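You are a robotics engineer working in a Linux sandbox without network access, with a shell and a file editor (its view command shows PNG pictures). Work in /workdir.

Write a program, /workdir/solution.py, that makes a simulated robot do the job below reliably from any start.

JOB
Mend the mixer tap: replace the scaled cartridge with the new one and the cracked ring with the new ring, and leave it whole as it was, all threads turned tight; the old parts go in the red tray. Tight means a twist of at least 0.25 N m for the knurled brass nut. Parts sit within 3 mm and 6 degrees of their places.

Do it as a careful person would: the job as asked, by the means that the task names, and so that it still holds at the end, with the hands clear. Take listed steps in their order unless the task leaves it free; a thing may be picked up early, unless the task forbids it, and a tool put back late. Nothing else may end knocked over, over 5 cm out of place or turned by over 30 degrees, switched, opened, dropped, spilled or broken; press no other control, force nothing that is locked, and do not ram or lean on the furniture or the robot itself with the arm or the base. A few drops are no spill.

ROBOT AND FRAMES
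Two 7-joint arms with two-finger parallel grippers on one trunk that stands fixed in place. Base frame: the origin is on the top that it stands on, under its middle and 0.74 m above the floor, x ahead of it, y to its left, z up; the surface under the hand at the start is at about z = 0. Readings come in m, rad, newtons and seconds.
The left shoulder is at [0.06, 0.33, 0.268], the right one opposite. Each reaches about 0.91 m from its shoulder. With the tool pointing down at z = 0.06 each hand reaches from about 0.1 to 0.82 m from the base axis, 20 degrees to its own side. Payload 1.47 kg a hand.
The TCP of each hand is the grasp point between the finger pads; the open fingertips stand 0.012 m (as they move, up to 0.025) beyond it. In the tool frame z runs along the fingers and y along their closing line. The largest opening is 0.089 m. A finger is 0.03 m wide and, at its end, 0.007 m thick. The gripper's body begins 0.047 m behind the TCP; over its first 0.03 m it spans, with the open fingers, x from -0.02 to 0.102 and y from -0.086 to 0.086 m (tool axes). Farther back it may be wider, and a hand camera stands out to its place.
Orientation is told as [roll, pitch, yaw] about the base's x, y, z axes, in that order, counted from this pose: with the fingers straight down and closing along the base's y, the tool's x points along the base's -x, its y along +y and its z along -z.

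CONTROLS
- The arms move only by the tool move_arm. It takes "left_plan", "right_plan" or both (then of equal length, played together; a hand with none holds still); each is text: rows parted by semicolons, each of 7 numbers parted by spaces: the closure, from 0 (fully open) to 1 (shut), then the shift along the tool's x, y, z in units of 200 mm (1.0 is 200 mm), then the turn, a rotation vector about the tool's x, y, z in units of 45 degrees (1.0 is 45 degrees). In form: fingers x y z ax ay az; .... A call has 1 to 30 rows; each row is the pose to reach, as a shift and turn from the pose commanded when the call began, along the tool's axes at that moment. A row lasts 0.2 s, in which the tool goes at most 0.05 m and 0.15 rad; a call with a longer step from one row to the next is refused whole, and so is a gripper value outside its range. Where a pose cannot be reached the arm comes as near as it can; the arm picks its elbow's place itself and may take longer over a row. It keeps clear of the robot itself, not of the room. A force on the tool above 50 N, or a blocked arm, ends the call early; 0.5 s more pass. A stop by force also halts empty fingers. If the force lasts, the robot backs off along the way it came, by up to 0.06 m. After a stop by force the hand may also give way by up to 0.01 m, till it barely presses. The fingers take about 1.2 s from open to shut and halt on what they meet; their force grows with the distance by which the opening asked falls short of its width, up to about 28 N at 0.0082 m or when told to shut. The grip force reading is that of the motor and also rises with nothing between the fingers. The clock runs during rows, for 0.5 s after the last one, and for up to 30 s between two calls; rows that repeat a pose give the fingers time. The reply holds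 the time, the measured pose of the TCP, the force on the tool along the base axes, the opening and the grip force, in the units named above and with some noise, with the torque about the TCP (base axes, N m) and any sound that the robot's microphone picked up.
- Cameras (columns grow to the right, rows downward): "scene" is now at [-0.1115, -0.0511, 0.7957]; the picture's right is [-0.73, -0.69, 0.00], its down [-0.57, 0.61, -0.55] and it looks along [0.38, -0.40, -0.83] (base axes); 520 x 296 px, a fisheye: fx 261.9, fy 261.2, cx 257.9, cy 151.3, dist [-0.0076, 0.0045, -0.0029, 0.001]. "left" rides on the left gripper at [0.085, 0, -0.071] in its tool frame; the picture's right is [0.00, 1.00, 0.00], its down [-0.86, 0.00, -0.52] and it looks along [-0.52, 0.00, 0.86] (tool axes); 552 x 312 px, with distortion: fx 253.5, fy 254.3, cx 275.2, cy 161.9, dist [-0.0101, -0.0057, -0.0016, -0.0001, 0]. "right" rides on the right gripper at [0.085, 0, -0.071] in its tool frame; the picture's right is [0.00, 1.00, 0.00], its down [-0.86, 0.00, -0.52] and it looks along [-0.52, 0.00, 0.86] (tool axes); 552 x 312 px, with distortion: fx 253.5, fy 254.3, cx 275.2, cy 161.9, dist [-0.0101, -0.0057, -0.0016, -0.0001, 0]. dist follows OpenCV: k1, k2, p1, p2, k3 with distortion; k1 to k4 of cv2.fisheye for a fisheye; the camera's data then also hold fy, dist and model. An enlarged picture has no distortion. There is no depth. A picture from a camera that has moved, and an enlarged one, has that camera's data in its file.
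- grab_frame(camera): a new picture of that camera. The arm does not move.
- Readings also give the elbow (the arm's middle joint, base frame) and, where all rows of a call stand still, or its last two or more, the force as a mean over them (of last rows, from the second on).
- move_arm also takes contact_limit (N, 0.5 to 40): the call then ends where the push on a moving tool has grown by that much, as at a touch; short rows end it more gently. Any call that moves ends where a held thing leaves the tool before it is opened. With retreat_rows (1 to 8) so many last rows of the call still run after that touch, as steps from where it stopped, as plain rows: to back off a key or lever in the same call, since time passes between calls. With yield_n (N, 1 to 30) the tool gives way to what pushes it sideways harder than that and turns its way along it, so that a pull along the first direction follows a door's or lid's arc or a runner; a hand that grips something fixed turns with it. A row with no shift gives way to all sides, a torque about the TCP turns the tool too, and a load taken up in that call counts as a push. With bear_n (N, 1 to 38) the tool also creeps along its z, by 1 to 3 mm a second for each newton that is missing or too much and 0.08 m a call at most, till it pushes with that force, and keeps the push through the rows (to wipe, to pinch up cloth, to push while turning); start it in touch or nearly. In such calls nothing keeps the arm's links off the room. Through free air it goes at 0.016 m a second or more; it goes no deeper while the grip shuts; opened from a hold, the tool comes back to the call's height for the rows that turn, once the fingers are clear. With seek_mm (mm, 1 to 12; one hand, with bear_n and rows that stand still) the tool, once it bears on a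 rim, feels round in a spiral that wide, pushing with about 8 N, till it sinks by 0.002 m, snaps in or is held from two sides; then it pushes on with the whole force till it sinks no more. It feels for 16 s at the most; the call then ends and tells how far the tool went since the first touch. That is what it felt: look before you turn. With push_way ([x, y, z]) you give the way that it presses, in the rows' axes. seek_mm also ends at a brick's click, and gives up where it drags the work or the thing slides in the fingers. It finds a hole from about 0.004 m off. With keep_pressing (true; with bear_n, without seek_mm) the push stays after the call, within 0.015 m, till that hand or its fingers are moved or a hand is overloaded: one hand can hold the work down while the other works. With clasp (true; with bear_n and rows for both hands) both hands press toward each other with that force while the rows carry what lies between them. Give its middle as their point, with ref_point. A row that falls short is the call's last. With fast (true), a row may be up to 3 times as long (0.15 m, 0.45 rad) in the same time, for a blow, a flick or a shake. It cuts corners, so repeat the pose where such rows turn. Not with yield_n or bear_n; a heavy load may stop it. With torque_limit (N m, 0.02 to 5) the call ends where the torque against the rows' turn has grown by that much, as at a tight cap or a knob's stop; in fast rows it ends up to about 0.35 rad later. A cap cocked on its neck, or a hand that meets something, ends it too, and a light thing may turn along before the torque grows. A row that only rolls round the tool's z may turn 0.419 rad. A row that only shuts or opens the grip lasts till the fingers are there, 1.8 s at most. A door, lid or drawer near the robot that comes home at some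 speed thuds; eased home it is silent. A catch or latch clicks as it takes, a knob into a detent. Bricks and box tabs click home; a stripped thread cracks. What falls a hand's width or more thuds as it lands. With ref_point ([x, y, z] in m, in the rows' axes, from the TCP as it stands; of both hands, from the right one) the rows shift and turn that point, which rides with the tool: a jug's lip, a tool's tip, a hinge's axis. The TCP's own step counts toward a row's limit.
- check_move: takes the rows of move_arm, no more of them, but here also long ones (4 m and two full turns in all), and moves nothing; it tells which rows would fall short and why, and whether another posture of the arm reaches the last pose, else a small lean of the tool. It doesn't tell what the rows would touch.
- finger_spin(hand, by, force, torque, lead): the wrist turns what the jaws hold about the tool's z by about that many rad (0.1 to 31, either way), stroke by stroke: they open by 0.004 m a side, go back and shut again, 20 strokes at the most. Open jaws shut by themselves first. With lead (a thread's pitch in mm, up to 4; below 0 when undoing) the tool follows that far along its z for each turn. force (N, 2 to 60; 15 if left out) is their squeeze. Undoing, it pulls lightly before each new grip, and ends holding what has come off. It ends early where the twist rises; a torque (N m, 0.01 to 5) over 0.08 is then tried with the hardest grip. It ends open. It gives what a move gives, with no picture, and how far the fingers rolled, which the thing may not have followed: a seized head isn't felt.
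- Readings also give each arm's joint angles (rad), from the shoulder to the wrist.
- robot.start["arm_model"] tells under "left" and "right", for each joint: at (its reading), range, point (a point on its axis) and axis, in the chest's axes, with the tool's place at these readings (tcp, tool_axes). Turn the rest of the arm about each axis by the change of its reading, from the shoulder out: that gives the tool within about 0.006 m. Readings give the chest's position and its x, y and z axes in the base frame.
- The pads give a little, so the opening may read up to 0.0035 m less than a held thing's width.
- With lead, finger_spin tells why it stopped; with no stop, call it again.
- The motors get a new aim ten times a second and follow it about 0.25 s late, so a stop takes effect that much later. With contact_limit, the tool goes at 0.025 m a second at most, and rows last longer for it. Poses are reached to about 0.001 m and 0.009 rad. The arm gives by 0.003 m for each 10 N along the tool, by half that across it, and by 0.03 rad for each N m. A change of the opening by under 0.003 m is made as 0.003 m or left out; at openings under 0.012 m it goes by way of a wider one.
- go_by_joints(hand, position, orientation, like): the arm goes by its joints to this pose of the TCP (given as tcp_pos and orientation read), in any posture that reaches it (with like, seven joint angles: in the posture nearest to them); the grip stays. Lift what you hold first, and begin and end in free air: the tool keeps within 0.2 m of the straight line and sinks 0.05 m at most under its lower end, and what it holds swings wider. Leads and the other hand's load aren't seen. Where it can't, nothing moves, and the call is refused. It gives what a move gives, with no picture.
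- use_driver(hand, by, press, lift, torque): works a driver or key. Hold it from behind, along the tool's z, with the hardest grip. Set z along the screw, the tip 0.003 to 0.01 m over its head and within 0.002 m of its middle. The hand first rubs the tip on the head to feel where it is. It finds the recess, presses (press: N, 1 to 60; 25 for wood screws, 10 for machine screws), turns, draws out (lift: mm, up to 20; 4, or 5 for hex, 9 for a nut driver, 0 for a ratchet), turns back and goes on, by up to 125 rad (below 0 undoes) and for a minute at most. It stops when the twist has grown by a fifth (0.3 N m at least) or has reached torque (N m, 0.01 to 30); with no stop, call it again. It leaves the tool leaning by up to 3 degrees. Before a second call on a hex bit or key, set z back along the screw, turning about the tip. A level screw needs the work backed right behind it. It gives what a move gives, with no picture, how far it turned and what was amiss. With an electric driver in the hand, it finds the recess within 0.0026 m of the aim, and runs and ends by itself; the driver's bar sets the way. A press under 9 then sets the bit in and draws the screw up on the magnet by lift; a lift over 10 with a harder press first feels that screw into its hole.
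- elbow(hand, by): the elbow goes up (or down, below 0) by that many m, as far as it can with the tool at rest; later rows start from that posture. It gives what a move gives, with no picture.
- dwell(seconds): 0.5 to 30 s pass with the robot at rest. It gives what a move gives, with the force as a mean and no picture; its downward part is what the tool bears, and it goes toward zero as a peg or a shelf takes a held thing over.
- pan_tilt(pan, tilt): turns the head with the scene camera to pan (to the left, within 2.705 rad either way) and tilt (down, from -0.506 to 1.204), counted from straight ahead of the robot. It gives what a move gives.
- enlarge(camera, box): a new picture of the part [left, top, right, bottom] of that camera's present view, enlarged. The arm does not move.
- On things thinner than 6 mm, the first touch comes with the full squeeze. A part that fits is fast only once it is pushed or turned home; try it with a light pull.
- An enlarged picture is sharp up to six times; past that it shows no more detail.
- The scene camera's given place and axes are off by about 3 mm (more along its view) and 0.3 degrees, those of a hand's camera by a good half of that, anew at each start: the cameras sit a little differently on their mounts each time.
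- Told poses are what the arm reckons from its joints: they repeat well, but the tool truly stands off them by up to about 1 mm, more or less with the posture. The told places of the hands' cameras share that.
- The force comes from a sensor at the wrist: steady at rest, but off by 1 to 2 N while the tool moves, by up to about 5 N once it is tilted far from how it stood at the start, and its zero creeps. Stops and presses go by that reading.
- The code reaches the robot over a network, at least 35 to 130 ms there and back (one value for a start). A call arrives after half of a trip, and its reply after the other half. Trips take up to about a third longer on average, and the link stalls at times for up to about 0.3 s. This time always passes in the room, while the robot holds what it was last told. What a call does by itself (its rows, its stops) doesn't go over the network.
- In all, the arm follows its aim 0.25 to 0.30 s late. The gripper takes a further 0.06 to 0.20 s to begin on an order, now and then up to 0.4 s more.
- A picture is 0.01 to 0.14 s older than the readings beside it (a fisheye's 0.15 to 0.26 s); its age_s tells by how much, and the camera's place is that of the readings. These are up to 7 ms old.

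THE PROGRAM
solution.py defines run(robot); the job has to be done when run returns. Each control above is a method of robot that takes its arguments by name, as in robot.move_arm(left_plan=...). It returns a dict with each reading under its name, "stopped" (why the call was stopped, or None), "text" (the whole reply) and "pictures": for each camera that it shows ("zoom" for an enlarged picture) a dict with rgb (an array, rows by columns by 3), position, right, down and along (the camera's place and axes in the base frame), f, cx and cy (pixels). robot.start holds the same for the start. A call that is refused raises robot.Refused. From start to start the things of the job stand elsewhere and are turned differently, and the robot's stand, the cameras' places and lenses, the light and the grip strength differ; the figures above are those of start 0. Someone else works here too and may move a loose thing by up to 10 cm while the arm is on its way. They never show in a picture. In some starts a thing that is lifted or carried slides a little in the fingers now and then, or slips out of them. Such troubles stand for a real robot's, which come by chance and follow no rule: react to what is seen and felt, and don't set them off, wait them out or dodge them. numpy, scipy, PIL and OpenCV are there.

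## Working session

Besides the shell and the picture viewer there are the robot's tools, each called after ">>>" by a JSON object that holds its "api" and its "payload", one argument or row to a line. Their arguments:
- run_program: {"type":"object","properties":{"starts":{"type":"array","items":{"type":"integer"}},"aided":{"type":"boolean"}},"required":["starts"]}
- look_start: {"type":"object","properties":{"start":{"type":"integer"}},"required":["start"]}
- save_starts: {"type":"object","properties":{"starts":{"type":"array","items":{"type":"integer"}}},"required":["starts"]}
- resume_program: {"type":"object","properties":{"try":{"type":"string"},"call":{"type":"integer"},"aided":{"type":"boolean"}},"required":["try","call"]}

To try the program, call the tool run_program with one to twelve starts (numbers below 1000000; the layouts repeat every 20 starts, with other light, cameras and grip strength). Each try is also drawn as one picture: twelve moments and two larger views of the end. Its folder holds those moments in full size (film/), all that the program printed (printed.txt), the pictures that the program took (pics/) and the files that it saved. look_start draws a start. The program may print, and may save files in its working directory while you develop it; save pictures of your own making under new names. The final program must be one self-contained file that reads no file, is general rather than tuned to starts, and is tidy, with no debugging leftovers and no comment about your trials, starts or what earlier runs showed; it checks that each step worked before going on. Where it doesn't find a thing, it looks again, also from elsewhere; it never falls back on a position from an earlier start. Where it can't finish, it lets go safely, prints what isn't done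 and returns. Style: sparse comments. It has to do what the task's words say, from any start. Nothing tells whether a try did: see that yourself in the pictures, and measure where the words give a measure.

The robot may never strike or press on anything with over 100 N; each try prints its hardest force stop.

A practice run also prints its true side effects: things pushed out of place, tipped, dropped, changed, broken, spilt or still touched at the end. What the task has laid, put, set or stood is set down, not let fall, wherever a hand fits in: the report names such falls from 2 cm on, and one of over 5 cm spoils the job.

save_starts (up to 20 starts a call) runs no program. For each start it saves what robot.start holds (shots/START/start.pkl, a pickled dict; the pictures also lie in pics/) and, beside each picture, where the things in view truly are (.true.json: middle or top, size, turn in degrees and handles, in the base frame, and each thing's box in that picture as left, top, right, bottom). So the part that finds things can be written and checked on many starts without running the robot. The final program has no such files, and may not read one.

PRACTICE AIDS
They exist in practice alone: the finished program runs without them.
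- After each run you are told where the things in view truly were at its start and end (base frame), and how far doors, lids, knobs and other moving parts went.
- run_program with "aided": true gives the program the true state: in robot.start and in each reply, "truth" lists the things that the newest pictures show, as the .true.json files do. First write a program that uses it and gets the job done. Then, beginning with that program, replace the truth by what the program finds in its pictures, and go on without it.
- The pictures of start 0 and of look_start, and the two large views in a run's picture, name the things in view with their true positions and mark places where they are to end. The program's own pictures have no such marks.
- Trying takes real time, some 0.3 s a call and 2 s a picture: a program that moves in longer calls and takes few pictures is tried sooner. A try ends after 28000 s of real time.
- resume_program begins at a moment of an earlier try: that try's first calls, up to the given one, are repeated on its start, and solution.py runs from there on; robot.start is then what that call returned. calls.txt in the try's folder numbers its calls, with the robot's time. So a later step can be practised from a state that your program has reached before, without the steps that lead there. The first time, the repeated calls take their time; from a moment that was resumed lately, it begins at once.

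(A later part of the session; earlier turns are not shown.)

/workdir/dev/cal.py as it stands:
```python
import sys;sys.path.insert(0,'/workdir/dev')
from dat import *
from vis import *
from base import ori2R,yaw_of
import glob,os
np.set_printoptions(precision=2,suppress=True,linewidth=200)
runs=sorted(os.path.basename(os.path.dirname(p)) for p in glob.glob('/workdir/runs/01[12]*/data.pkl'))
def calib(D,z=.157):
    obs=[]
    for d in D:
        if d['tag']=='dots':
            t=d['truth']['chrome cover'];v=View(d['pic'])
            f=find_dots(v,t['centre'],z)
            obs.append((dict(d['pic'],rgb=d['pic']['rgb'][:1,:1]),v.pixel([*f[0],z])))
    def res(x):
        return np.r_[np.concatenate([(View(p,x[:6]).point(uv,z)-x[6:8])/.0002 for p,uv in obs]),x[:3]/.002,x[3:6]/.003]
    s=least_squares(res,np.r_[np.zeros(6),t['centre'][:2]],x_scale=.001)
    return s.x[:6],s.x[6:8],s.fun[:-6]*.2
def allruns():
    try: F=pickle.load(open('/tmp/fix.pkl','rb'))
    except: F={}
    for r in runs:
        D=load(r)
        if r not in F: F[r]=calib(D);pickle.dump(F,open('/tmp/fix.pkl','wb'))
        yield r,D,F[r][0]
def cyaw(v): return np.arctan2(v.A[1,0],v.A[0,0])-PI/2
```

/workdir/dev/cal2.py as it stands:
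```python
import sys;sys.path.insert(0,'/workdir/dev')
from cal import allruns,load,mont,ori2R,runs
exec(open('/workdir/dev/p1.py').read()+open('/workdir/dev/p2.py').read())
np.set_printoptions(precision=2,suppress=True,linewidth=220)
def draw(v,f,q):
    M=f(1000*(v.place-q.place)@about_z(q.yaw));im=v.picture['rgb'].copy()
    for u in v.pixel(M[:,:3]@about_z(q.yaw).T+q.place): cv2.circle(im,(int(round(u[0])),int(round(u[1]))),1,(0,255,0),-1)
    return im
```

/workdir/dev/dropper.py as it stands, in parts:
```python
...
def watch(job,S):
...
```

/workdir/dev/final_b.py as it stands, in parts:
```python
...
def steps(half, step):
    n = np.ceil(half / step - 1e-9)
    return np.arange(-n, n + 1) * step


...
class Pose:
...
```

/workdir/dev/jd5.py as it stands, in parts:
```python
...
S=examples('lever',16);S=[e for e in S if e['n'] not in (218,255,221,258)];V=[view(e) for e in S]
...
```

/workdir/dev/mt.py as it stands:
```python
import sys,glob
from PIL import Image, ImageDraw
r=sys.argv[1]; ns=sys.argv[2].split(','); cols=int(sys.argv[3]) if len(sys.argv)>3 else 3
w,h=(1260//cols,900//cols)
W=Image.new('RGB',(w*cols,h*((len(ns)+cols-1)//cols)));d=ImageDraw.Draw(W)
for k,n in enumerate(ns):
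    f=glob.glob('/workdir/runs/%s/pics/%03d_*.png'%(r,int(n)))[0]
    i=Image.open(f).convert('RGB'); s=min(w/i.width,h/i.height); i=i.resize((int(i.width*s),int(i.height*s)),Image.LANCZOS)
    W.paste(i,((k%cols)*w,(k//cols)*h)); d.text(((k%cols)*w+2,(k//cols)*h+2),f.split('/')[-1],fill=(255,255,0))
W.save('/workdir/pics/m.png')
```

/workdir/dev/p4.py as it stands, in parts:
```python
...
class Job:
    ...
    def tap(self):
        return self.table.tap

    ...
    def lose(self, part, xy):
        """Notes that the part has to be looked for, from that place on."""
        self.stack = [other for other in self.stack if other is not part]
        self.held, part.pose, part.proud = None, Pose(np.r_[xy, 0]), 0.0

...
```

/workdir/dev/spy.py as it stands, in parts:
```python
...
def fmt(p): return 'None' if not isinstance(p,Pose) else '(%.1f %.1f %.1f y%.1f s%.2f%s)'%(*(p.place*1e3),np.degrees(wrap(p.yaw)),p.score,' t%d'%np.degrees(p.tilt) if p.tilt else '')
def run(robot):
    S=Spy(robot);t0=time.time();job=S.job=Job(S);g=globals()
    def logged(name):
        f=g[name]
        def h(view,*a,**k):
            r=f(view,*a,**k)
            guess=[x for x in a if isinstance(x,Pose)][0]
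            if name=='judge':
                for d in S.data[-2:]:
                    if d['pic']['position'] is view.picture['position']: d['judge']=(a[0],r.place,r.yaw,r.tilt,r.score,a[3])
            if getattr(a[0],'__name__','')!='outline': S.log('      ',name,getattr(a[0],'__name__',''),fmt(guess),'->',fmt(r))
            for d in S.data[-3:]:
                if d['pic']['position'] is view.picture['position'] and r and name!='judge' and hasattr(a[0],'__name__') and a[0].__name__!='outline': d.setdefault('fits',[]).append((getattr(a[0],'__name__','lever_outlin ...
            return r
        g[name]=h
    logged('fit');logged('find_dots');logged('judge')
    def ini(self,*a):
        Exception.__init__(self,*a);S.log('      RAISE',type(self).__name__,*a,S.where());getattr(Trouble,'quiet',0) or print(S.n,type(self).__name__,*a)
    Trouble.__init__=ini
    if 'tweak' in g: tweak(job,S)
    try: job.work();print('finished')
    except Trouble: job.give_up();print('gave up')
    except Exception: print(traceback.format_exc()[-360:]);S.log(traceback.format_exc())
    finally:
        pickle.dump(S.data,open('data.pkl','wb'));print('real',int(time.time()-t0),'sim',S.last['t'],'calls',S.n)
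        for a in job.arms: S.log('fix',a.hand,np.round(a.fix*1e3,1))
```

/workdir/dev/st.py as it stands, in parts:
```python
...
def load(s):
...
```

>>> {"api": "run_program", "payload": {
  "starts": [81,82,83,84,85,86,87,88,89,90,91,92]
}}

```text
start 81: the program ran to its end; ended at 846 s after 463 calls; force stops 1, the hardest at 50 N; side effects: none; picture: runs/042_start81/film.png
truly, at the start (base frame, m): mixer tap body middle [0.219, 0.055, 0.054], turned -74.0 degrees; new cartridge middle [0.279, 0.34, 0.037], turned -82.0 degrees; new ring middle [0.291, 0.271, 0.008], turned -82.0 degrees; chrome cover middle [0.202, 0.114, 0.113], turned -74.0 degrees; chrome lever middle [0.212, 0.08, 0.147], turned -74.0 degrees; scrap tray top [0.266, -0.251, 0.004], turned -85.0 degrees; leaflet middle [0.514, 0.026, 0.133], turned -82.0 degrees; red tray middle [0.266, -0.251, 0.013], turned -85.0 degrees; parts tray middle [0.286, 0.306, 0.006], turned -82.0 degrees
truly, at the end (base frame, m): mixer tap body middle [0.218, 0.056, 0.054], turned -74.0 degrees; new cartridge middle [0.279, 0.34, 0.037], turned -82.0 degrees; new ring middle [0.291, 0.271, 0.008], turned -82.0 degrees; chrome cover middle [0.202, 0.115, 0.113], turned -74.0 degrees; chrome lever middle [0.122, 0.065, 0.022], turned 28.0 degrees; scrap tray top [0.266, -0.251, 0.004], turned -85.0 degrees; red towel middle [0.398, 0.691, 0.023], its own corners [[0.438, 0.72, 0.006], [0.444, 0.808, 0.015], [0.411, 0.677, 0.056], [0.32, 0.573, 0.001]], 20% lying open
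Stopped: the lever is not to be found. Not done: put aside (lever), put aside (cover), put aside (nut), discard (cracked ring), discard (scaled cartridge), fit on (new cartridge), fit on (new ring), fit on (nut), fit on (cover), fit on (lever).

start 82: the program ran to its end; ended at 671 s after 357 calls; force stops 0; side effects: none; picture: runs/042_start82/film.png
truly, at the start (base frame, m): mixer tap body middle [0.405, 0.065, 0.054], turned -126.0 degrees; new cartridge middle [0.407, 0.344, 0.037], turned -88.0 degrees; new ring middle [0.412, 0.274, 0.008], turned -88.0 degrees; chrome cover middle [0.441, 0.115, 0.113], turned -126.0 degrees; chrome lever middle [0.42, 0.087, 0.147], turned -126.0 degrees; scrap tray top [0.344, -0.27, 0.004], turned -76.0 degrees; red tray middle [0.344, -0.27, 0.013], turned -76.0 degrees; leaflet middle [0.632, -0.025, 0.133], turned -89.0 degrees; parts tray middle [0.41, 0.309, 0.006], turned -88.0 degrees
truly, at the end (base frame, m): mixer tap body middle [0.405, 0.066, 0.054], turned -125.0 degrees; new cartridge middle [0.44, 0.117, 0.111], turned -126.0 degrees; chrome cover middle [0.441, 0.116, 0.113], turned -125.0 degrees; chrome lever middle [0.42, 0.088, 0.147], turned -126.0 degrees; scaled cartridge middle [0.333, -0.225, 0.037], turned -150.0 degrees; cracked ring middle [0.344, -0.272, 0.008], turned -75.0 degrees; scrap tray top [0.344, -0.27, 0.004], turned -76.0 degrees
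The tap is mended, and the old parts are in the red tray.

start 83: the program ran to its end; ended at 621 s after 353 calls; force stops 0; side effects: none; picture: runs/042_start83/film.png
truly, at the start (base frame, m): mixer tap body middle [0.238, -0.255, 0.054], turned -133.0 degrees; new cartridge middle [0.335, 0.054, 0.037], turned -82.0 degrees; new ring middle [0.347, -0.015, 0.008], turned -82.0 degrees; chrome cover middle [0.28, -0.21, 0.113], turned -133.0 degrees; chrome lever middle [0.256, -0.235, 0.147], turned -133.0 degrees; scrap tray top [0.256, -0.561, 0.004], turned -97.0 degrees; leaflet middle [0.536, -0.15, 0.133], turned -89.0 degrees; parts tray middle [0.342, 0.02, 0.006], turned -82.0 degrees; red tray middle [0.256, -0.561, 0.013], turned -97.0 degrees
truly, at the end (base frame, m): mixer tap body middle [0.233, -0.256, 0.054], turned -131.0 degrees; new cartridge middle [0.272, -0.208, 0.111], turned -131.0 degrees; new ring middle [0.274, -0.21, 0.116], turned 142.0 degrees; chrome cover middle [0.274, -0.209, 0.113], turned -131.0 degrees; chrome lever middle [0.251, -0.236, 0.147], turned -131.0 degrees; scaled cartridge middle [0.262, -0.517, 0.037], turned 150.0 degrees; cracked ring middle [0.258, -0.566, 0.008], turned 106.0 degrees; scrap tray top [0.256, -0.561, 0.004], turned -97.0 degrees; red tray middle [0.256, -0.561, 0.013], turned -97.0 degrees; red towel middle [0.399, 0.39, 0.023], its own corners [[0.438, 0.42, 0.006], [0.444, 0.507, 0.015], [0.411, 0.377, 0.056], [0.321, 0.273, 0.001]], 20% lying open
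The tap is mended, and the old parts are in the red tray.

start 84: the program ran to its end; ended at 666 s after 349 calls; force stops 0; side effects: none; picture: runs/042_start84/film.png
truly, at the start (base frame, m): mixer tap body middle [0.23, -0.192, 0.054], turned -116.0 degrees; new cartridge middle [0.261, 0.148, 0.037], turned -86.0 degrees; new ring middle [0.268, 0.078, 0.008], turned -86.0 degrees; chrome cover middle [0.257, -0.137, 0.113], turned -116.0 degrees; chrome lever middle [0.242, -0.168, 0.147], turned -116.0 degrees; leaflet middle [0.473, -0.22, 0.133], turned -85.0 degrees; parts tray middle [0.265, 0.113, 0.006], turned -86.0 degrees; red tray middle [0.247, -0.453, 0.013], turned -101.0 degrees
truly, at the end (base frame, m): mixer tap body middle [0.228, -0.194, 0.054], turned -115.0 degrees; new cartridge middle [0.254, -0.137, 0.111], turned -116.0 degrees; new ring middle [0.255, -0.137, 0.116], turned 159.0 degrees; chrome cover middle [0.255, -0.138, 0.113], turned -116.0 degrees; chrome lever middle [0.24, -0.169, 0.147], turned -116.0 degrees; scaled cartridge middle [0.256, -0.409, 0.037], turned -180.0 degrees; cracked ring middle [0.248, -0.457, 0.008], turned 91.0 degrees; scrap tray top [0.247, -0.453, 0.004], turned -101.0 degrees; red towel middle [0.349, 0.49, 0.023], its own corners [[0.388, 0.52, 0.006], [0.394, 0.607, 0.015], [0.361, 0.477, 0.056], [0.271, 0.373, 0.001]], 20% lying open; red tray middle [0.247, -0.453, 0.013], turned -101.0 degrees
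The tap is mended, and the old parts are in the red tray.

start 85: the program ran to its end; ended at 637 s after 371 calls; force stops 0; side effects: none; picture: runs/042_start85/film.png
truly, at the start (base frame, m): mixer tap body middle [0.26, 0.007, 0.054], turned -74.0 degrees; new cartridge middle [0.387, 0.334, 0.037], turned -67.0 degrees; new ring middle [0.416, 0.27, 0.008], turned -67.0 degrees; chrome cover middle [0.243, 0.067, 0.113], turned -74.0 degrees; chrome lever middle [0.253, 0.033, 0.147], turned -74.0 degrees; scrap tray top [0.363, -0.3, 0.004], turned -99.0 degrees; leaflet middle [0.572, -0.102, 0.133], turned -86.0 degrees; red tray middle [0.363, -0.3, 0.013], turned -99.0 degrees
truly, at the end (base frame, m): mixer tap body middle [0.26, 0.007, 0.054], turned -73.0 degrees; new cartridge middle [0.24, 0.065, 0.111], turned -73.0 degrees; chrome cover middle [0.242, 0.066, 0.113], turned -73.0 degrees; chrome lever middle [0.252, 0.033, 0.147], turned -72.0 degrees; scaled cartridge middle [0.356, -0.34, 0.037], turned -135.0 degrees; cracked ring middle [0.365, -0.294, 0.008], turned -60.0 degrees; scrap tray top [0.363, -0.3, 0.004], turned -99.0 degrees
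The tap is mended, and the old parts are in the red tray.

start 86: the program ran to its end; ended at 662 s after 352 calls; force stops 0; side effects: none; picture: runs/042_start86/film.png
truly, at the start (base frame, m): mixer tap body middle [0.255, -0.184, 0.054], turned -94.0 degrees; new cartridge middle [0.244, 0.088, 0.037], turned -97.0 degrees; new ring middle [0.237, 0.018, 0.008], turned -97.0 degrees; chrome cover middle [0.26, -0.122, 0.113], turned -94.0 degrees; chrome lever middle [0.257, -0.157, 0.147], turned -94.0 degrees; scrap tray top [0.271, -0.569, 0.004], turned -95.0 degrees; leaflet middle [0.459, -0.195, 0.133], turned -87.0 degrees; red tray middle [0.271, -0.569, 0.013], turned -95.0 degrees; parts tray middle [0.241, 0.053, 0.006], turned -97.0 degrees
truly, at the end (base frame, m): mixer tap body middle [0.253, -0.186, 0.054], turned -93.0 degrees; new cartridge middle [0.255, -0.123, 0.111], turned -93.0 degrees; new ring middle [0.257, -0.123, 0.116], turned 170.0 degrees; chrome cover middle [0.256, -0.124, 0.113], turned -93.0 degrees; chrome lever middle [0.254, -0.159, 0.147], turned -93.0 degrees; scaled cartridge middle [0.276, -0.526, 0.037], turned 180.0 degrees; cracked ring middle [0.271, -0.574, 0.008], turned 165.0 degrees; scrap tray top [0.272, -0.569, 0.004], turned -95.0 degrees; red towel middle [0.348, 0.441, 0.023], its own corners [[0.388, 0.47, 0.006], [0.394, 0.558, 0.015], [0.361, 0.427, 0.056], [0.271, 0.323, 0.001]], 20% lying open; red tray middle [0.272, -0.569, 0.013], turned -95.0 degrees
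The tap is mended, and the old parts are in the red tray.

start 87: the program ran to its end; ended at 842 s after 461 calls; force stops 0; side effects: none; picture: runs/042_start87/film.png
truly, at the start (base frame, m): mixer tap body middle [0.3, -0.299, 0.054], turned -100.0 degrees; new cartridge middle [0.346, 0.019, 0.037], turned -99.0 degrees; new ring middle [0.337, -0.051, 0.008], turned -99.0 degrees; chrome cover middle [0.311, -0.238, 0.113], turned -100.0 degrees; chrome lever middle [0.305, -0.272, 0.147], turned -100.0 degrees; scrap tray top [0.401, -0.558, 0.004], turned -107.0 degrees; parts tray middle [0.342, -0.016, 0.006], turned -99.0 degrees; leaflet middle [0.56, -0.166, 0.133], turned -99.0 degrees; red tray middle [0.401, -0.558, 0.013], turned -107.0 degrees
truly, at the end (base frame, m): mixer tap body middle [0.299, -0.299, 0.054], turned -98.0 degrees; new cartridge middle [0.307, -0.237, 0.111], turned -100.0 degrees; new ring middle [0.308, -0.237, 0.116], turned 163.0 degrees; chrome cover middle [0.308, -0.238, 0.113], turned -100.0 degrees; chrome lever middle [0.303, -0.272, 0.147], turned -98.0 degrees; scaled cartridge middle [0.412, -0.518, 0.037], turned -150.0 degrees; cracked ring middle [0.399, -0.564, 0.008], turned 143.0 degrees; scrap tray top [0.401, -0.558, 0.004], turned -107.0 degrees; red tray middle [0.401, -0.558, 0.013], turned -107.0 degrees; red towel middle [0.448, 0.391, 0.023], its own corners [[0.488, 0.42, 0.006], [0.494, 0.508, 0.015], [0.461, 0.377, 0.056], [0.371, 0.273, 0.001]], 20% lying open
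The tap is mended, and the old parts are in the red tray.

start 88: the program ran to its end; ended at 660 s after 372 calls; force stops 0; side effects: none; picture: runs/042_start88/film.png
truly, at the start (base frame, m): mixer tap body middle [0.386, 0.046, 0.054], turned -56.0 degrees; new cartridge middle [0.424, 0.314, 0.037], turned -72.0 degrees; new ring middle [0.446, 0.248, 0.008], turned -72.0 degrees; chrome cover middle [0.351, 0.097, 0.113], turned -56.0 degrees; chrome lever middle [0.371, 0.068, 0.147], turned -56.0 degrees; scrap tray top [0.445, -0.238, 0.004], turned -97.0 degrees; red tray middle [0.445, -0.238, 0.013], turned -97.0 degrees; parts tray middle [0.436, 0.281, 0.006], turned -72.0 degrees; leaflet middle [0.641, -0.03, 0.133], turned -92.0 degrees
truly, at the end (base frame, m): mixer tap body middle [0.384, 0.047, 0.054], turned -56.0 degrees; new cartridge middle [0.348, 0.097, 0.111], turned -56.0 degrees; chrome cover middle [0.349, 0.099, 0.113], turned -58.0 degrees; chrome lever middle [0.369, 0.069, 0.147], turned -56.0 degrees; scaled cartridge middle [0.442, -0.281, 0.037], turned -105.0 degrees; cracked ring middle [0.444, -0.235, 0.008], turned -40.0 degrees; scrap tray top [0.445, -0.238, 0.004], turned -97.0 degrees
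The tap is mended, and the old parts are in the red tray.

start 89: the program ran to its end; ended at 661 s after 365 calls; force stops 0; side effects: none; picture: runs/042_start89/film.png
truly, at the start (base frame, m): mixer tap body middle [0.266, 0.007, 0.054], turned -142.0 degrees; new cartridge middle [0.344, 0.312, 0.037], turned -101.0 degrees; new ring middle [0.333, 0.243, 0.008], turned -101.0 degrees; chrome cover middle [0.315, 0.046, 0.113], turned -142.0 degrees; chrome lever middle [0.287, 0.024, 0.147], turned -142.0 degrees; scrap tray top [0.381, -0.269, 0.004], turned -90.0 degrees; red tray middle [0.381, -0.269, 0.013], turned -90.0 degrees; leaflet middle [0.567, 0.07, 0.133], turned -86.0 degrees; parts tray middle [0.339, 0.277, 0.006], turned -101.0 degrees
truly, at the end (base frame, m): mixer tap body middle [0.265, 0.006, 0.054], turned -142.0 degrees; new cartridge middle [0.313, 0.045, 0.111], turned -142.0 degrees; chrome cover middle [0.314, 0.044, 0.113], turned -141.0 degrees; chrome lever middle [0.287, 0.022, 0.147], turned -142.0 degrees; scaled cartridge middle [0.378, -0.307, 0.037], turned -180.0 degrees; cracked ring middle [0.38, -0.263, 0.008], turned -119.0 degrees; scrap tray top [0.381, -0.269, 0.004], turned -90.0 degrees; red towel middle [0.448, 0.641, 0.023], its own corners [[0.488, 0.67, 0.006], [0.494, 0.758, 0.015], [0.461, 0.627, 0.056], [0.37, 0.523, 0.001]], 20% lying open
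The tap is mended, and the old parts are in the red tray.

start 90: the program ran to its end; ended at 633 s after 348 calls; force stops 0; side effects: none; picture: runs/042_start90/film.png
truly, at the start (base frame, m): mixer tap body middle [0.32, -0.323, 0.054], turned -138.0 degrees; new cartridge middle [0.371, -0.01, 0.037], turned -100.0 degrees; new ring middle [0.361, -0.079, 0.008], turned -100.0 degrees; chrome cover middle [0.366, -0.281, 0.113], turned -138.0 degrees; chrome lever middle [0.34, -0.305, 0.147], turned -138.0 degrees; scrap tray top [0.336, -0.563, 0.004], turned -120.0 degrees; parts tray middle [0.367, -0.044, 0.006], turned -100.0 degrees; red tray middle [0.336, -0.563, 0.013], turned -120.0 degrees; leaflet middle [0.565, -0.298, 0.133], turned -87.0 degrees
truly, at the end (base frame, m): mixer tap body middle [0.315, -0.323, 0.054], turned -136.0 degrees; new cartridge middle [0.358, -0.278, 0.111], turned -135.0 degrees; new ring middle [0.36, -0.28, 0.116], turned 124.0 degrees; chrome cover middle [0.359, -0.28, 0.113], turned -136.0 degrees; chrome lever middle [0.334, -0.304, 0.147], turned -136.0 degrees; scaled cartridge middle [0.357, -0.526, 0.037], turned 180.0 degrees; cracked ring middle [0.335, -0.567, 0.008], turned 86.0 degrees; scrap tray top [0.336, -0.563, 0.004], turned -120.0 degrees; red tray middle [0.336, -0.563, 0.013], turned -120.0 degrees
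The tap is mended, and the old parts are in the red tray.

start 91: the program ran to its end; ended at 584 s after 335 calls; force stops 0; side effects: none; picture: runs/042_start91/film.png
truly, at the start (base frame, m): mixer tap body middle [0.242, -0.255, 0.054], turned -128.0 degrees; new cartridge middle [0.277, 0.017, 0.037], turned -71.0 degrees; new ring middle [0.302, -0.048, 0.008], turned -71.0 degrees; chrome cover middle [0.28, -0.206, 0.113], turned -128.0 degrees; chrome lever middle [0.259, -0.233, 0.147], turned -128.0 degrees; scrap tray top [0.247, -0.576, 0.004], turned -96.0 degrees; leaflet middle [0.529, -0.17, 0.133], turned -89.0 degrees; parts tray middle [0.29, -0.015, 0.006], turned -71.0 degrees; red tray middle [0.247, -0.576, 0.013], turned -96.0 degrees
truly, at the end (base frame, m): mixer tap body middle [0.239, -0.255, 0.054], turned -126.0 degrees; new cartridge middle [0.275, -0.204, 0.111], turned -127.0 degrees; new ring middle [0.276, -0.205, 0.116], turned 163.0 degrees; chrome cover middle [0.276, -0.205, 0.113], turned -127.0 degrees; chrome lever middle [0.255, -0.234, 0.147], turned -127.0 degrees; scaled cartridge middle [0.254, -0.533, 0.037], turned 150.0 degrees; cracked ring middle [0.244, -0.581, 0.008], turned 120.0 degrees; scrap tray top [0.247, -0.576, 0.004], turned -96.0 degrees; red tray middle [0.247, -0.576, 0.013], turned -96.0 degrees; red towel middle [0.399, 0.39, 0.023], its own corners [[0.438, 0.42, 0.006], [0.444, 0.507, 0.015], [0.411, 0.377, 0.056], [0.321, 0.273, 0.001]], 20% lying open
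The tap is mended, and the old parts are in the red tray.

start 92: the program ran to its end; ended at 859 s after 452 calls; force stops 0; side effects: none; picture: runs/042_start92/film.png
truly, at the start (base frame, m): mixer tap body middle [0.265, 0.087, 0.054], turned -73.0 degrees; new cartridge middle [0.351, 0.38, 0.037], turned -97.0 degrees; new ring middle [0.344, 0.311, 0.008], turned -97.0 degrees; chrome cover middle [0.246, 0.146, 0.113], turned -73.0 degrees; chrome lever middle [0.257, 0.113, 0.147], turned -73.0 degrees; scrap tray top [0.371, -0.178, 0.004], turned -70.0 degrees; red tray middle [0.371, -0.178, 0.013], turned -70.0 degrees; leaflet middle [0.57, 0.156, 0.133], turned -87.0 degrees; parts tray middle [0.348, 0.345, 0.006], turned -97.0 degrees
truly, at the end (base frame, m): mixer tap body middle [0.262, 0.093, 0.054], turned -72.0 degrees; new cartridge middle [0.242, 0.152, 0.111], turned -72.0 degrees; chrome cover middle [0.244, 0.152, 0.113], turned -72.0 degrees; chrome lever middle [0.254, 0.119, 0.147], turned -72.0 degrees; scaled cartridge middle [0.355, -0.135, 0.037], turned -90.0 degrees; cracked ring middle [0.372, -0.185, 0.008], turned -105.0 degrees; scrap tray top [0.371, -0.178, 0.004], turned -70.0 degrees
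The tap is mended, and the old parts are in the red tray.
```

```bash
cd /workdir; for s in 81 87 92; do ls runs/042_start$s/pics | grep png | tr '\n' ' ' | sed 's/.png//g; s/_zoom//g; s/_left/L/g; s/_right/R/g' | cut -c1-900; echo; done; awk '$2>80 && $2<175' runs/042_start81/calls.txt | awk '{printf "%s:%s:%s ", $1,$2,substr($4,1,4)}'; grep -v -E "s (move_arm|enlarge|grab_frame|finger_spin|elbow)$" runs/042_start81/calls.txt | head
```

```text
000L 000R 000_scene 006L 007 008 009 013R 014 015 018L 019 021R 028 032 035 039 044 049L 050 051 052 056 060L 061 062 063 067 070 075 079 096L 097 098 099 102L 103 104 105 106 108 109 110 112 113 117L 118 119 120 122L 123 124 125 126 128 129 130 132 133 138L 139 141L 142 143 144 145 147 148 149 151 152 157L 158 159 160 162L 163 164 165 166 168 169 170 172 173 176 190L 191 192 194L 195 196 197 198 200 201 202 203 204 208 212L 213 214 215 217L 218 219 221 222 223 224 225 227 228 232L 233 234 235 237L 238 239 240 241 243 244 245 246 247 252L 253 254 255 257L 258 259 260 261 262 263 265 266 267 271L 272 273 276L 277 278 279 280 281 282 283 284 285 289L 290 291 292 294L 295 296 297 298 299 300 301 303 304 307 308 312L 313 314 315 317L 318 319 320 321 323 324 325 326 327 331L 332 333 334 336L 337 338 339 340 342 343 344 345 346 349L 350 351 353L 354 355 356 357 359 360 361 362 363 366 369 373L

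000L 000R 000_scene 006L 007 008 009 013R 014 017L 019R 026 030 033 038 042 046R 047 048 049 053 056R 057 058 060 063 067 070 077 088 093 097 101 111 116 120 126 169 174 178 181 189R 191 196 198R 201 207 224R 226 230 232R 236R 239 242 250R 251 252 253 255R 256 258 259 262R 263 264 265 267R 268 270 271 274 275 276 295R 296 297 298 300R 301 303 304 307 308 309 329R 330 331 332 335 338 342R 346 349 355 356 380 383 389 390 394 405 409 415 416 424 450 453 461 462 481R 484 487 494 495 511 

000L 000R 000_scene 006L 007 011R 013L 016R 021 026 030 033 038 043L 044 045 046 050 054L 055 056 057 061 064 069 073 083 088 093 096 106 111 116 119 163 168 172 175 183L 185 190 192L 195 198 215L 218 222 224L 228L 231 236 244L 245 246 247 249L 250 252 253 256 257 258 279L 280 281 282 284L 285 287 288 291 292 293 311L 312 313 314 317 320 324L 328 333 338 339 364 370 375L 376 377 378 381 384 389 395 396 408 411 417 418 427 445 448 453 454 470L 473 476 482 483 487 501 

60:80.2:move 61:81.3:move 62:81.4:enla 63:82.6:move 64:85.2:move 65:85.2:enla 66:86.8:move 67:87.6:move 68:88.3:move 69:89.1:move 70:89.9:move 71:91.2:move 72:93.0:move 73:94.2:move 74:95.7:move 75:99.9:move 76:100.7:move 77:101.5:move 78:102.6:move 79:103.8:move 80:103.9:grab 81:104.7:enla 82:104.8:enla 83:104.9:enla 84:106.1:move 85:106.1:grab 86:106.5:enla 87:107.9:enla 88:109.0:enla 89:118.0:enla 90:119.2:enla 91:120.4:enla 92:129.9:enla 93:131.2:enla 94:132.5:enla 95:136.7:move 96:137.9:move 97:137.9:grab 98:138.8:enla 99:138.9:enla 100:138.9:enla 101:140.2:move 102:140.2:grab 103:140.6:enla 104:141.7:enla 105:143.0:enla 106:152.5:enla 107:153.8:enla 108:155.0:enla 109:164.5:enla 110:165.8:enla 111:167.1:enla 112:173.0:move 113:174.4:move 
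```

View /workdir/runs/042_start81/film.png

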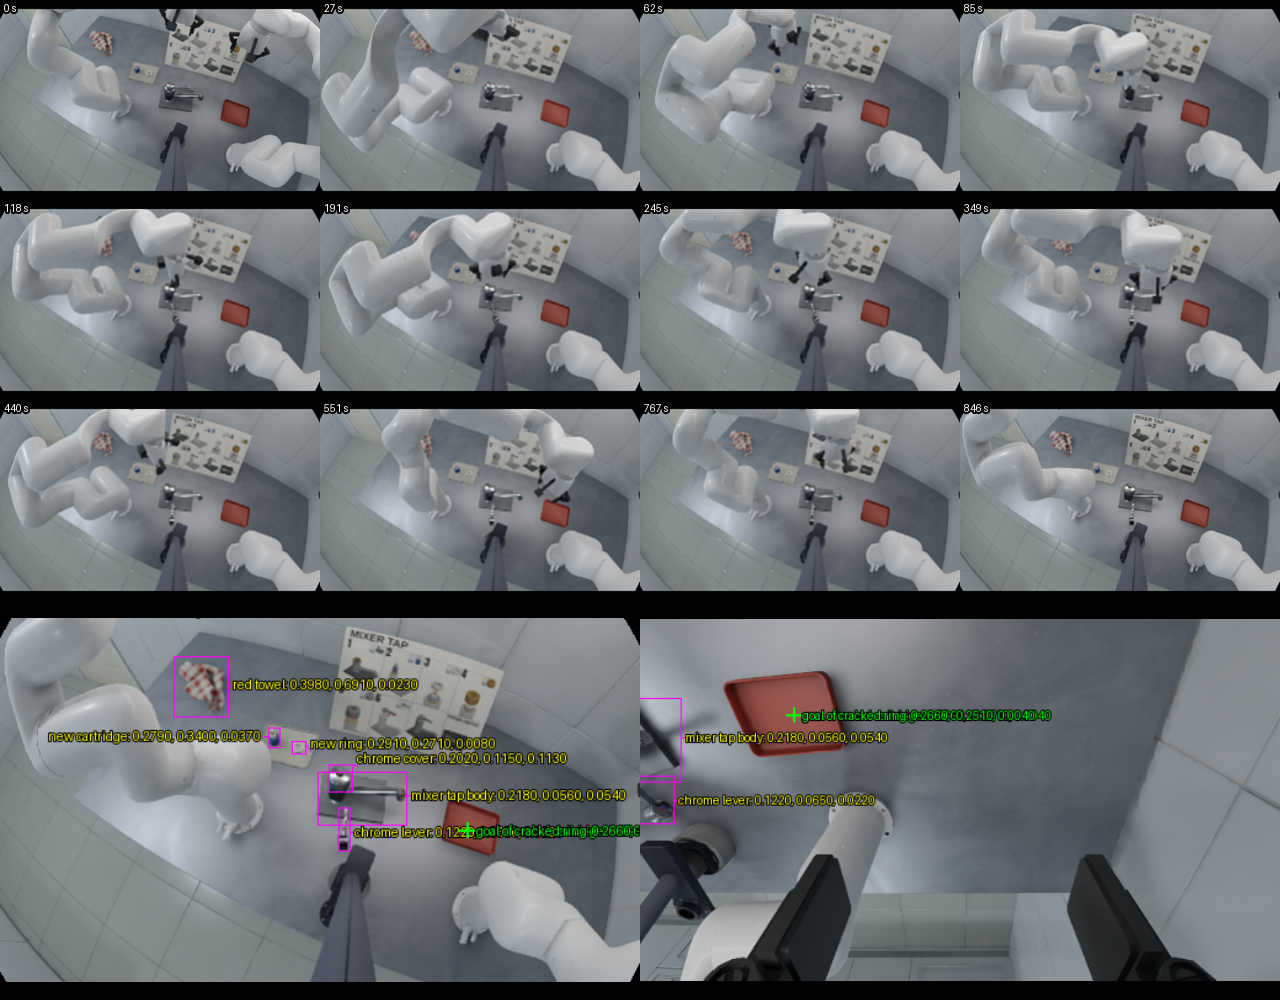

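```bash
cd /workdir; python3 dev/mt.py 042_start81 96,122,141,162,176,190,208,217,369; cat dev/t8.py dev/t9.py | head -60; sed -n 1,200p dev/dropper.py | head -60
```

```text
def tweak(job,S):
    watch(job,S)
    old=S.note
    def note(*a):
        old(*a)
        if S.n>75: raise RuntimeError('cap')
    S.note=note
def tweak(job,S):
    def truth(n): t=S.T.get(NAMES.get(n,n));return t['centre'],t['tilt']
    def test(part):
        job.use_arm_for(part.pose.xy);pose=part.pose;job.lose(part,pose.xy)
        a,b=truth(part.name),truth('parts tray');n=S.n;job.drag(part,pose)
        part.pose=job.search(part);print(part.name,n,a,truth(part.name),b[0],truth('parts tray')[0])
    def work():
        job.survey()
        for part in (job.new_ring,job.new_cartridge): job.persist(job.find_spare,part)
        test(job.new_ring)
        for part in (job.lever,job.cover):
            job.persist(job.put_aside,part);test(part)
    job.work=work

NAMES={'lever':'chrome lever','cover':'chrome cover','nut':'knurled brass nut'}
class Dropper:
    """opens the fingers after a given number of carrying rows and reports it like a slip"""
    def __init__(s,job,S):
        s.job=job;s.S=S;s.left=None;s.r=S._r;S._r=s;s.start=s.r.start;s.Refused=s.r.Refused
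    def __getattr__(s,n): return getattr(s.r,n)
    def move_arm(s,**kw):
        job=s.job;key=[k for k in kw if k.endswith('plan')][0];w=s.S.where()
        if s.left is None or not job.held or not job.arm.load or len(kw)>1 or 'pull_off' in w or 'rescue' in w: return s.r.move_arm(**kw)
        rows=kw[key].split(';')
        if len(rows)<=s.left: s.left-=len(rows);return s.r.move_arm(**kw)
        k=s.left;s.left=None
        rows=rows[:k+2]
        c='%.4f '%max(0,1-(job.held.width+0.012)/FULL_GAP)
        rows=[r if i<k-1 else c+r.split(' ',1)[1] for i,r in enumerate(rows)]
        s.r.move_arm(**{key:';'.join(rows)})
        r=dict(s.r.move_arm(**{key:c+'0 0 0 0 0 0;'+c+'0 0 0 0 0 0'}));r['stopped']='the held thing left the tool';s.S.log('      TESTDROP',job.held.name,k)
        s.S.T.pop(NAMES.get(job.held.name,job.held.name),None)
        return r
def seed_of(S): return int(S.start['pictures']['left']['rgb'].astype(np.int64).sum())
def watch(job,S):
    def truth(part):
        t=S.T.get(NAMES.get(part.name,part.name))
        return t and 'rel%s y%d t%d z%d'%(np.round(local(job.tap,np.array(t['centre'][:2]))*1e3).astype(int),t['yaw'],t['tilt'],1e3*t['foot_top_z'][0])
    search=job.search
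    def s2(part):
        n=S.n;first='find_spare' in S.where()
        try: p=search(part)
        except Trouble: print('  lost',part.name,truth(part));raise
        line='  found %s in %d: rel%s y%d t%d s%.2f | true %s'%(part.name,S.n-n,np.round(local(job.tap,p.xy)*1e3).astype(int),np.degrees(wrap(p.yaw)),np.degrees(p.tilt),p.score,truth(part))
        S.log('     ',S.n,line)
        if not first or S.n-n>16: print(S.n,line)
        return p
    job.search=s2
    rescue=job.rescue
    seize=job.seize
    def r2(h):
        n=S.n;r=seize(h);print('    seize',n,'turn%d %.1f %s gap%.2f'%(np.degrees(h.turn),h.pitch,h.tips,h.gap),r);return r
    job.seize=r2
```

View /workdir/pics/m.png

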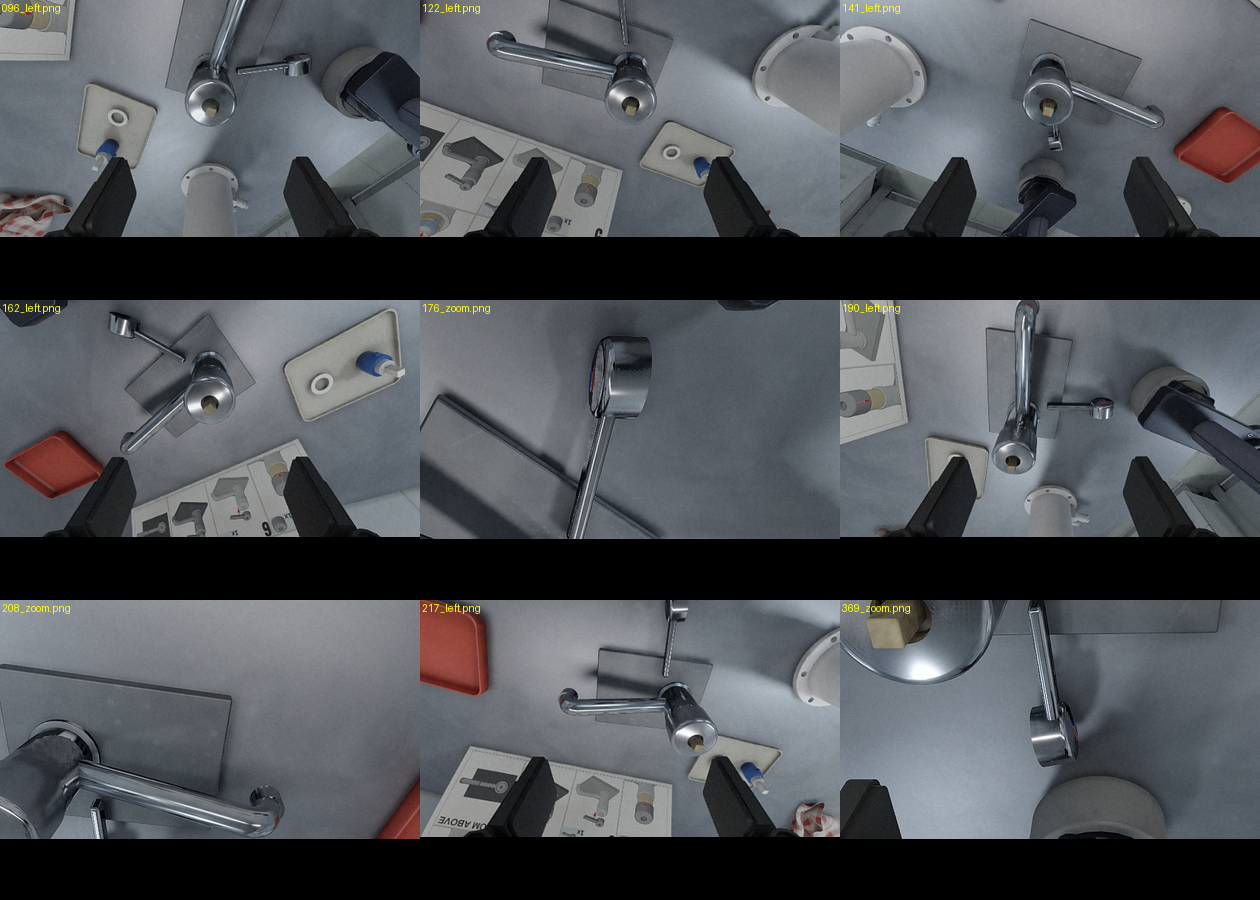

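```bash
cd /workdir; cat > dev/t10.py <<'EOF'
def tweak(job,S):
    watch(job,S)
    survey=job.survey
    def s2():
        job.spot_lever=lambda *a: Pose(np.array([0.202,0.115,0.133]),np.radians(-74),1)
        survey(); del job.spot_lever
        job.lose(job.lever,job.tap.xy)
        job.steps=job.steps[:3]
    job.survey=s2
    old=S.note
    def note(*a):
        old(*a)
        if S.n>330: raise RuntimeError('cap')
    S.note=note
EOF
dev/mk dev/dropper.py dev/t10.py
```

```text
(no output)
```

>>> {"api": "resume_program", "payload": {
  "try": "042_start81",
  "call": 79,
  "aided": true
}}

```text
start 81: the program crashed; ended at 104 s after 0 calls; force stops 0; side effects: none; picture: runs/043_start81/film.png
truly, at the start (base frame, m): mixer tap body middle [0.219, 0.055, 0.054], turned -74.0 degrees; new cartridge middle [0.279, 0.34, 0.037], turned -82.0 degrees; new ring middle [0.291, 0.271, 0.008], turned -82.0 degrees; chrome cover middle [0.202, 0.114, 0.113], turned -74.0 degrees; chrome lever middle [0.212, 0.08, 0.147], turned -74.0 degrees; scrap tray top [0.266, -0.251, 0.004], turned -85.0 degrees; leaflet middle [0.514, 0.026, 0.133], turned -82.0 degrees; red tray middle [0.266, -0.251, 0.013], turned -85.0 degrees; parts tray middle [0.286, 0.306, 0.006], turned -82.0 degrees
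truly, at the end (base frame, m): mixer tap body middle [0.218, 0.056, 0.054], turned -74.0 degrees; new cartridge middle [0.279, 0.34, 0.037], turned -82.0 degrees; new ring middle [0.291, 0.271, 0.008], turned -82.0 degrees; chrome cover middle [0.202, 0.115, 0.113], turned -74.0 degrees; chrome lever middle [0.13, 0.058, 0.022], turned 47.0 degrees; scrap tray top [0.266, -0.251, 0.004], turned -85.0 degrees; parts tray middle [0.286, 0.306, 0.006], turned -82.0 degrees; leaflet middle [0.514, 0.026, 0.133], turned -82.0 degrees; red tray middle [0.266, -0.251, 0.013], turned -85.0 degrees
Traceback (most recent call last):
  File "solution.py", line 1689, in run
    S=Spy(robot);t0=time.time();job=S.job=Job(S);g=globals()
                                          ~~~^^^
  File "solution.py", line 871, in __init__
    self.robot, self.arms = robot, (Arm(robot, "left"), Arm(robot, "right"))
                                    ~~~^^^^^^^^^^^^^^^
  File "solution.py", line 596, in __init__
    self.lens = robot.start["pictures"][hand]
                ~~~~~~~~~~~~~~~~~~~~~~~^^^^^^
KeyError: 'left'
```

```bash
cd /workdir; python3 - <<'EOF'
s=open('dev/spy.py').read()
s=s.replace("def run(robot):\n","def run(robot):\n    if 'left' not in robot.start.get('pictures',{}) or 'right' not in robot.start['pictures']: robot.start['pictures']={h:robot.grab_frame(camera=h)['pictures'][h] for h in('left','right')}\n")
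open('dev/spy.py','w').write(s)
EOF
sed -i 's/S.n>330/S.n>220/' dev/t10.py; dev/mk dev/dropper.py dev/t10.py
```

```text
(no output)
```

>>> {"api": "resume_program", "payload": {
  "try": "042_start81",
  "call": 79,
  "aided": true
}}

```text
start 81: the program ran to its end; ended at 456 s after 223 calls; force stops 0; side effects: none; picture: runs/044_start81/film.png
truly, at the start (base frame, m): mixer tap body middle [0.219, 0.055, 0.054], turned -74.0 degrees; new cartridge middle [0.279, 0.34, 0.037], turned -82.0 degrees; new ring middle [0.291, 0.271, 0.008], turned -82.0 degrees; chrome cover middle [0.202, 0.114, 0.113], turned -74.0 degrees; chrome lever middle [0.212, 0.08, 0.147], turned -74.0 degrees; scrap tray top [0.266, -0.251, 0.004], turned -85.0 degrees; leaflet middle [0.514, 0.026, 0.133], turned -82.0 degrees; red tray middle [0.266, -0.251, 0.013], turned -85.0 degrees; parts tray middle [0.286, 0.306, 0.006], turned -82.0 degrees
truly, at the end (base frame, m): mixer tap body middle [0.218, 0.056, 0.054], turned -74.0 degrees; new cartridge middle [0.279, 0.34, 0.037], turned -82.0 degrees; new ring middle [0.291, 0.271, 0.008], turned -82.0 degrees; knurled brass nut middle [0.202, 0.115, 0.111], turned -74.0 degrees; chrome cover middle [0.202, 0.115, 0.113], turned -74.0 degrees; chrome lever middle [0.13, 0.058, 0.022], turned 47.0 degrees; scaled cartridge middle [0.2, 0.115, 0.111], turned -74.0 degrees; cracked ring middle [0.202, 0.115, 0.116], turned -74.0 degrees; scrap tray top [0.266, -0.251, 0.004], turned -85.0 degrees; parts tray middle [0.286, 0.306, 0.006], turned -82.0 degrees; leaflet middle [0.514, 0.026, 0.133], turned -82.0 degrees; red tray middle [0.266, -0.251, 0.013], turned -85.0 degrees
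            ~~~~~~~~~~~~~~~~~~^^^^^^^^^^^^^^^^^^^^^^^^^^^
  File "solution.py", line 1685, in f
    r=getattr(s._r,name)(**kw);s.n+=1;s.note(r,name,kw);return r
                                      ~~~~~~^^^^^^^^^^^
  File "solution.py", line 1648, in note
    if S.n>220: raise RuntimeError('cap')
                ^^^^^^^^^^^^^^^^^^^^^^^^^
RuntimeError: cap

real 520 sim 454.1 calls 221
```

```bash
cd /workdir; grep -E "judge|RAISE|confirm|found" runs/044_start81/log.txt | grep -vE "s0\.0|s-0\.|s0\.1[0-2]" | sed 's/put_aside[^ ]*look_out//' | cut -c1-150 | head -40; grep -a "chrome lever" runs/044_start81/log.txt | head -3; python3 - <<'EOF'
import sys;sys.path.insert(0,'/workdir/dev')
from cal2 import *
D=load('044_start81'); print(D[-1]['truth']['chrome lever'])
EOF
awk '$2>200 && $2<300' runs/042_start81/calls.txt | awk '{printf "%s:%s:%s ", $1,$2,substr($4,1,4)}'
```

```text
       judge  (292.0 272.0 4.0 y0.0 s0.48) -> (291.2 271.3 4.0 y0.0 s0.63)
       judge  (272.0 346.0 4.0 y0.0 s0.22) -> (272.6 344.6 4.0 y0.0 s0.18)
36 154.1 find_spare/locate/search/look_out/confirm:new_ring/travel l   [0.2915, 0.2713, 0.235] [-0.004, 0.003, -1.984] F [0.0, -0.5, 0.0] M [0.06, -0.
37 155.3 find_spare/locate/search/look_out/confirm:new_ring/travel l   [0.2907, 0.271, 0.2005] [-0.002, 0.004, -1.995] F [0.1, -0.4, 0.2] M [0.04, 0.0
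38 pic 15 find_spare/locate/search/look_out/confirm/examine:new_ring zoom
       judge  (291.2 271.3 4.0 y0.0 s0.63) -> (290.4 271.0 4.0 y0.0 s0.62)
      38   found new ring in 10: rel[-125  129] y0 t0 s0.62 | true rel[-125  129] y-82 t0 z4
       judge  (280.0 342.0 4.0 y0.0 s0.23) -> (280.8 340.5 4.0 y0.0 s0.24)
45 162.9 find_spare/locate/search/look_out/confirm:new_cartridge/travel l   [0.2803, 0.3399, 0.2343] [0.0, 0.0, -1.693] F [-0.2, 0.0, 0.2] M [-0.02, -
46 164.0 find_spare/locate/search/look_out/confirm:new_cartridge/travel l   [0.2802, 0.3411, 0.2001] [0.0, 0.0, -1.696] F [0.2, -0.4, 0.3] M [0.04, 0.
47 pic 20 find_spare/locate/search/look_out/confirm/examine:new_cartridge zoom
       judge  (280.8 340.5 4.0 y0.0 s0.24) -> (280.8 340.4 4.0 y0.0 s0.25)
      51   found new cartridge in 13: rel[-195  138] y-82 t0 s0.50 | true rel[-195  137] y-82 t0 z4
{'name': 'chrome lever', 'centre': [0.13, 0.058, 0.022], 'size': [0.108, 0.038, 0.028], 'yaw': 47.0, 'tilt': 90, 'foot_top_z': [-0.001, 0.046]}
125:204.0:enla 126:205.4:enla 127:206.8:enla 128:212.8:move 129:215.6:move 130:216.8:move 131:216.8:grab 132:217.7:enla 133:217.8:enla 134:217.9:enla 135:219.1:move 136:219.1:grab 137:219.5:enla 138:220.9:enla 139:222.4:enla 140:232.8:enla 141:234.2:enla 142:235.6:enla 143:245.2:enla 144:246.5:enla 145:247.8:enla 146:251.7:move 147:252.9:move 148:252.9:enla 149:256.8:move 150:258.6:move 151:261.4:move 152:264.2:move 153:265.2:move 154:267.0:move 155:271.2:move 156:272.2:move 157:273.7:move 158:275.3:move 159:276.5:move 160:276.5:grab 161:277.4:enla 162:277.5:enla 163:278.7:move 164:278.7:grab 165:279.1:enla 166:280.4:enla 167:281.8:enla 168:291.9:enla 169:293.4:enla 170:294.9:enla 
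```

```bash
cd /workdir; grep -E "judge|pic.*left|RAISE" runs/044_start81/log.txt | awk '/pic/{printf "\n%s:%s ",$1,$3; next} {gsub(/[()]/,""); printf "[%d %d %s %s>%s] ",$9,$10,$7,$6,$13}' | tail -22 | cut -c1-330; python3 - <<'EOF'
import sys;sys.path.insert(0,'/workdir/dev')
from cal2 import *
D=load('044_start81'); print([(i,np.round(d['pic']['position'],2)) for i,d in enumerate(D) if d['cam']=='left' and 'lever' in d['tag']])
EOF
```

```text
32:11 [271 4 -> s0.48>] [344 4 -> s0.22>] [162 16 -> s0.04>] [271 4 -> s0.63>] 
41:16 [340 4 -> s0.23>] [148 16 -> s0.05>] [144 16 -> s0.04>] [340 4 -> s0.24>] 
60:22 
65:26 [179 62 t180 s0.16>s0.03] [196 25 t180 s0.12>s0.03] [169 174 t180 s0.12>s0.01] [169 168 t90 s0.14>s-0.02] [204 146 t90 s0.11>s-0.07] [182 131 t90 s0.11>s-0.01] [169 165 t-90 s0.14>s0.02] [205 148 t-90 s0.11>s-0.03] [165 126 t-90 s0.11>s0.01] 
77:36 
82:40 [163 55 t180 s0.15>s-0.04] [237 79 t180 s0.14>s-0.02] [174 34 t180 s0.13>s0.01] [245 138 t90 s0.18>s0.01] [272 -48 t90 s0.15>s-0.11] [248 120 t90 s0.14>s0.05] [245 147 t-90 s0.18>s0.11] [261 -44 t-90 s0.15>s-0.11] [236 107 t-90 s0.14>s-0.03] 
95:50 
98:52 [153 82 t180 s0.15>s0.07] [98 43 t180 s0.10>s-0.02] [190 43 t180 s0.09>s0.12] [103 45 t90 s0.16>s0.05] [171 99 t90 s0.16>s0.07] [148 71 t90 s0.15>s0.12] [101 40 t-90 s0.16>s-0.03] [158 84 t-90 s0.16>s0.03] [147 72 t-90 s0.15>s0.00] 
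111:62 
116:66 [187 13 t180 s0.10>s-0.01] [255 33 t180 s0.10>s0.09] [147 47 t180 s0.09>s-0.07] [228 119 t90 s0.14>s-0.04] [103 25 t90 s0.12>s0.03] [245 81 t90 s0.12>s0.05] [233 116 t-90 s0.14>s0.02] [103 31 t-90 s0.12>s0.16] [248 64 t-90 s0.12>s0.07] 
129:76 
132:78 [167 142 t180 s0.09>s-0.00] [245 160 t180 s0.08>s0.02] [264 243 t180 s0.05>s0.08] [14 135 t90 s0.10>s0.02] [221 134 t90 s0.09>s-0.02] [171 134 t90 s0.08>s-0.06] [7 136 t-90 s0.10>s-0.13] [212 126 t-90 s0.09>s-0.03] [170 142 t-90 s0.08>s-0.00] 
144:88 
149:92 [403 198 t180 s0.10>s0.01] [320 348 t180 s0.09>s-0.00] [511 238 t180 s0.05>s0.02] [322 346 t90 s0.10>s-0.03] [500 255 t90 s0.10>s-0.02] [291 319 t90 s0.09>s0.04] [314 354 t-90 s0.10>s0.04] [501 245 t-90 s0.10>s-0.05] [290 316 t-90 s0.09>s0.05] 
161:102 
166:106 [163 139 t180 s0.08>s0.06] [-48 -29 t180 s0.07>s-0.01] [80 27 t180 s0.07>s0.05] [-73 -43 t90 s0.14>s-0.05] [-44 8 t90 s0.14>s-0.01] [190 158 t90 s0.13>s0.00] [-78 -25 t-90 s0.14>s0.02] [-42 11 t-90 s0.14>s-0.04] [186 160 t-90 s0.13>s0.09] 
179:116 
184:120 [395 197 t180 s0.08>s0.06] [441 -109 t180 s0.05>s-0.02] [334 49 t180 s0.04>s-0.00] [395 197 t90 s0.09>s-0.04] [407 128 t90 s0.06>s-0.04] [399 162 t90 s0.06>s-0.09] [397 197 t-90 s0.09>s0.04] [406 127 t-90 s0.06>s0.05] [401 164 t-90 s0.06>s-0.07] 
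196:130 
201:134 [180 63 t180 s0.14>s0.07] [176 179 t180 s0.13>s-0.01] [196 21 t180 s0.13>s0.00] [170 166 t90 s0.15>s-0.03] [205 149 t90 s0.12>s-0.06] [180 138 t90 s0.11>s0.08] [170 165 t-90 s0.15>s0.02] [205 148 t-90 s0.12>s-0.03] [184 141 t-90 s0.11>s0.09] 
213:144 
218:148 [162 54 t180 s0.16>s-0.06] [230 80 t180 s0.12>s-0.01] 
[(22, array([0.25, 0.04, 0.3 ])), (26, array([0.25, 0.04, 0.3 ])), (36, array([0.13, 0.07, 0.3 ])), (40, array([0.13, 0.07, 0.3 ])), (50, array([0.27, 0.16, 0.31])), (52, array([0.27, 0.16, 0.31])), (62, array([0.12, 0.15, 0.3 ])), (66, array([0.12, 0.15, 0.31])), (76, array([0.34, 0.23, 0.3 ])), (78, array([0.34, 0.23, 0.3 ])), (88, array([0.34, 0.14, 0.3 ])), (92, array([0.34, 0.14, 0.3 ])), (102, array([0.27, 0.04, 0.31])), (106, array([0.27, 0.04, 0.3 ])), (116, array([0.3 , 0.05, 0.3 ])), (120, array([0.3 , 0.05, 0.3 ])), (130, array([0.25, 0.04, 0.31])), (134, array([0.25, 0.04, 0.3 ])), (144, array([0.13, 0.07, 0.3 ])), (148, array([0.13, 0.07, 0.31]))]
```

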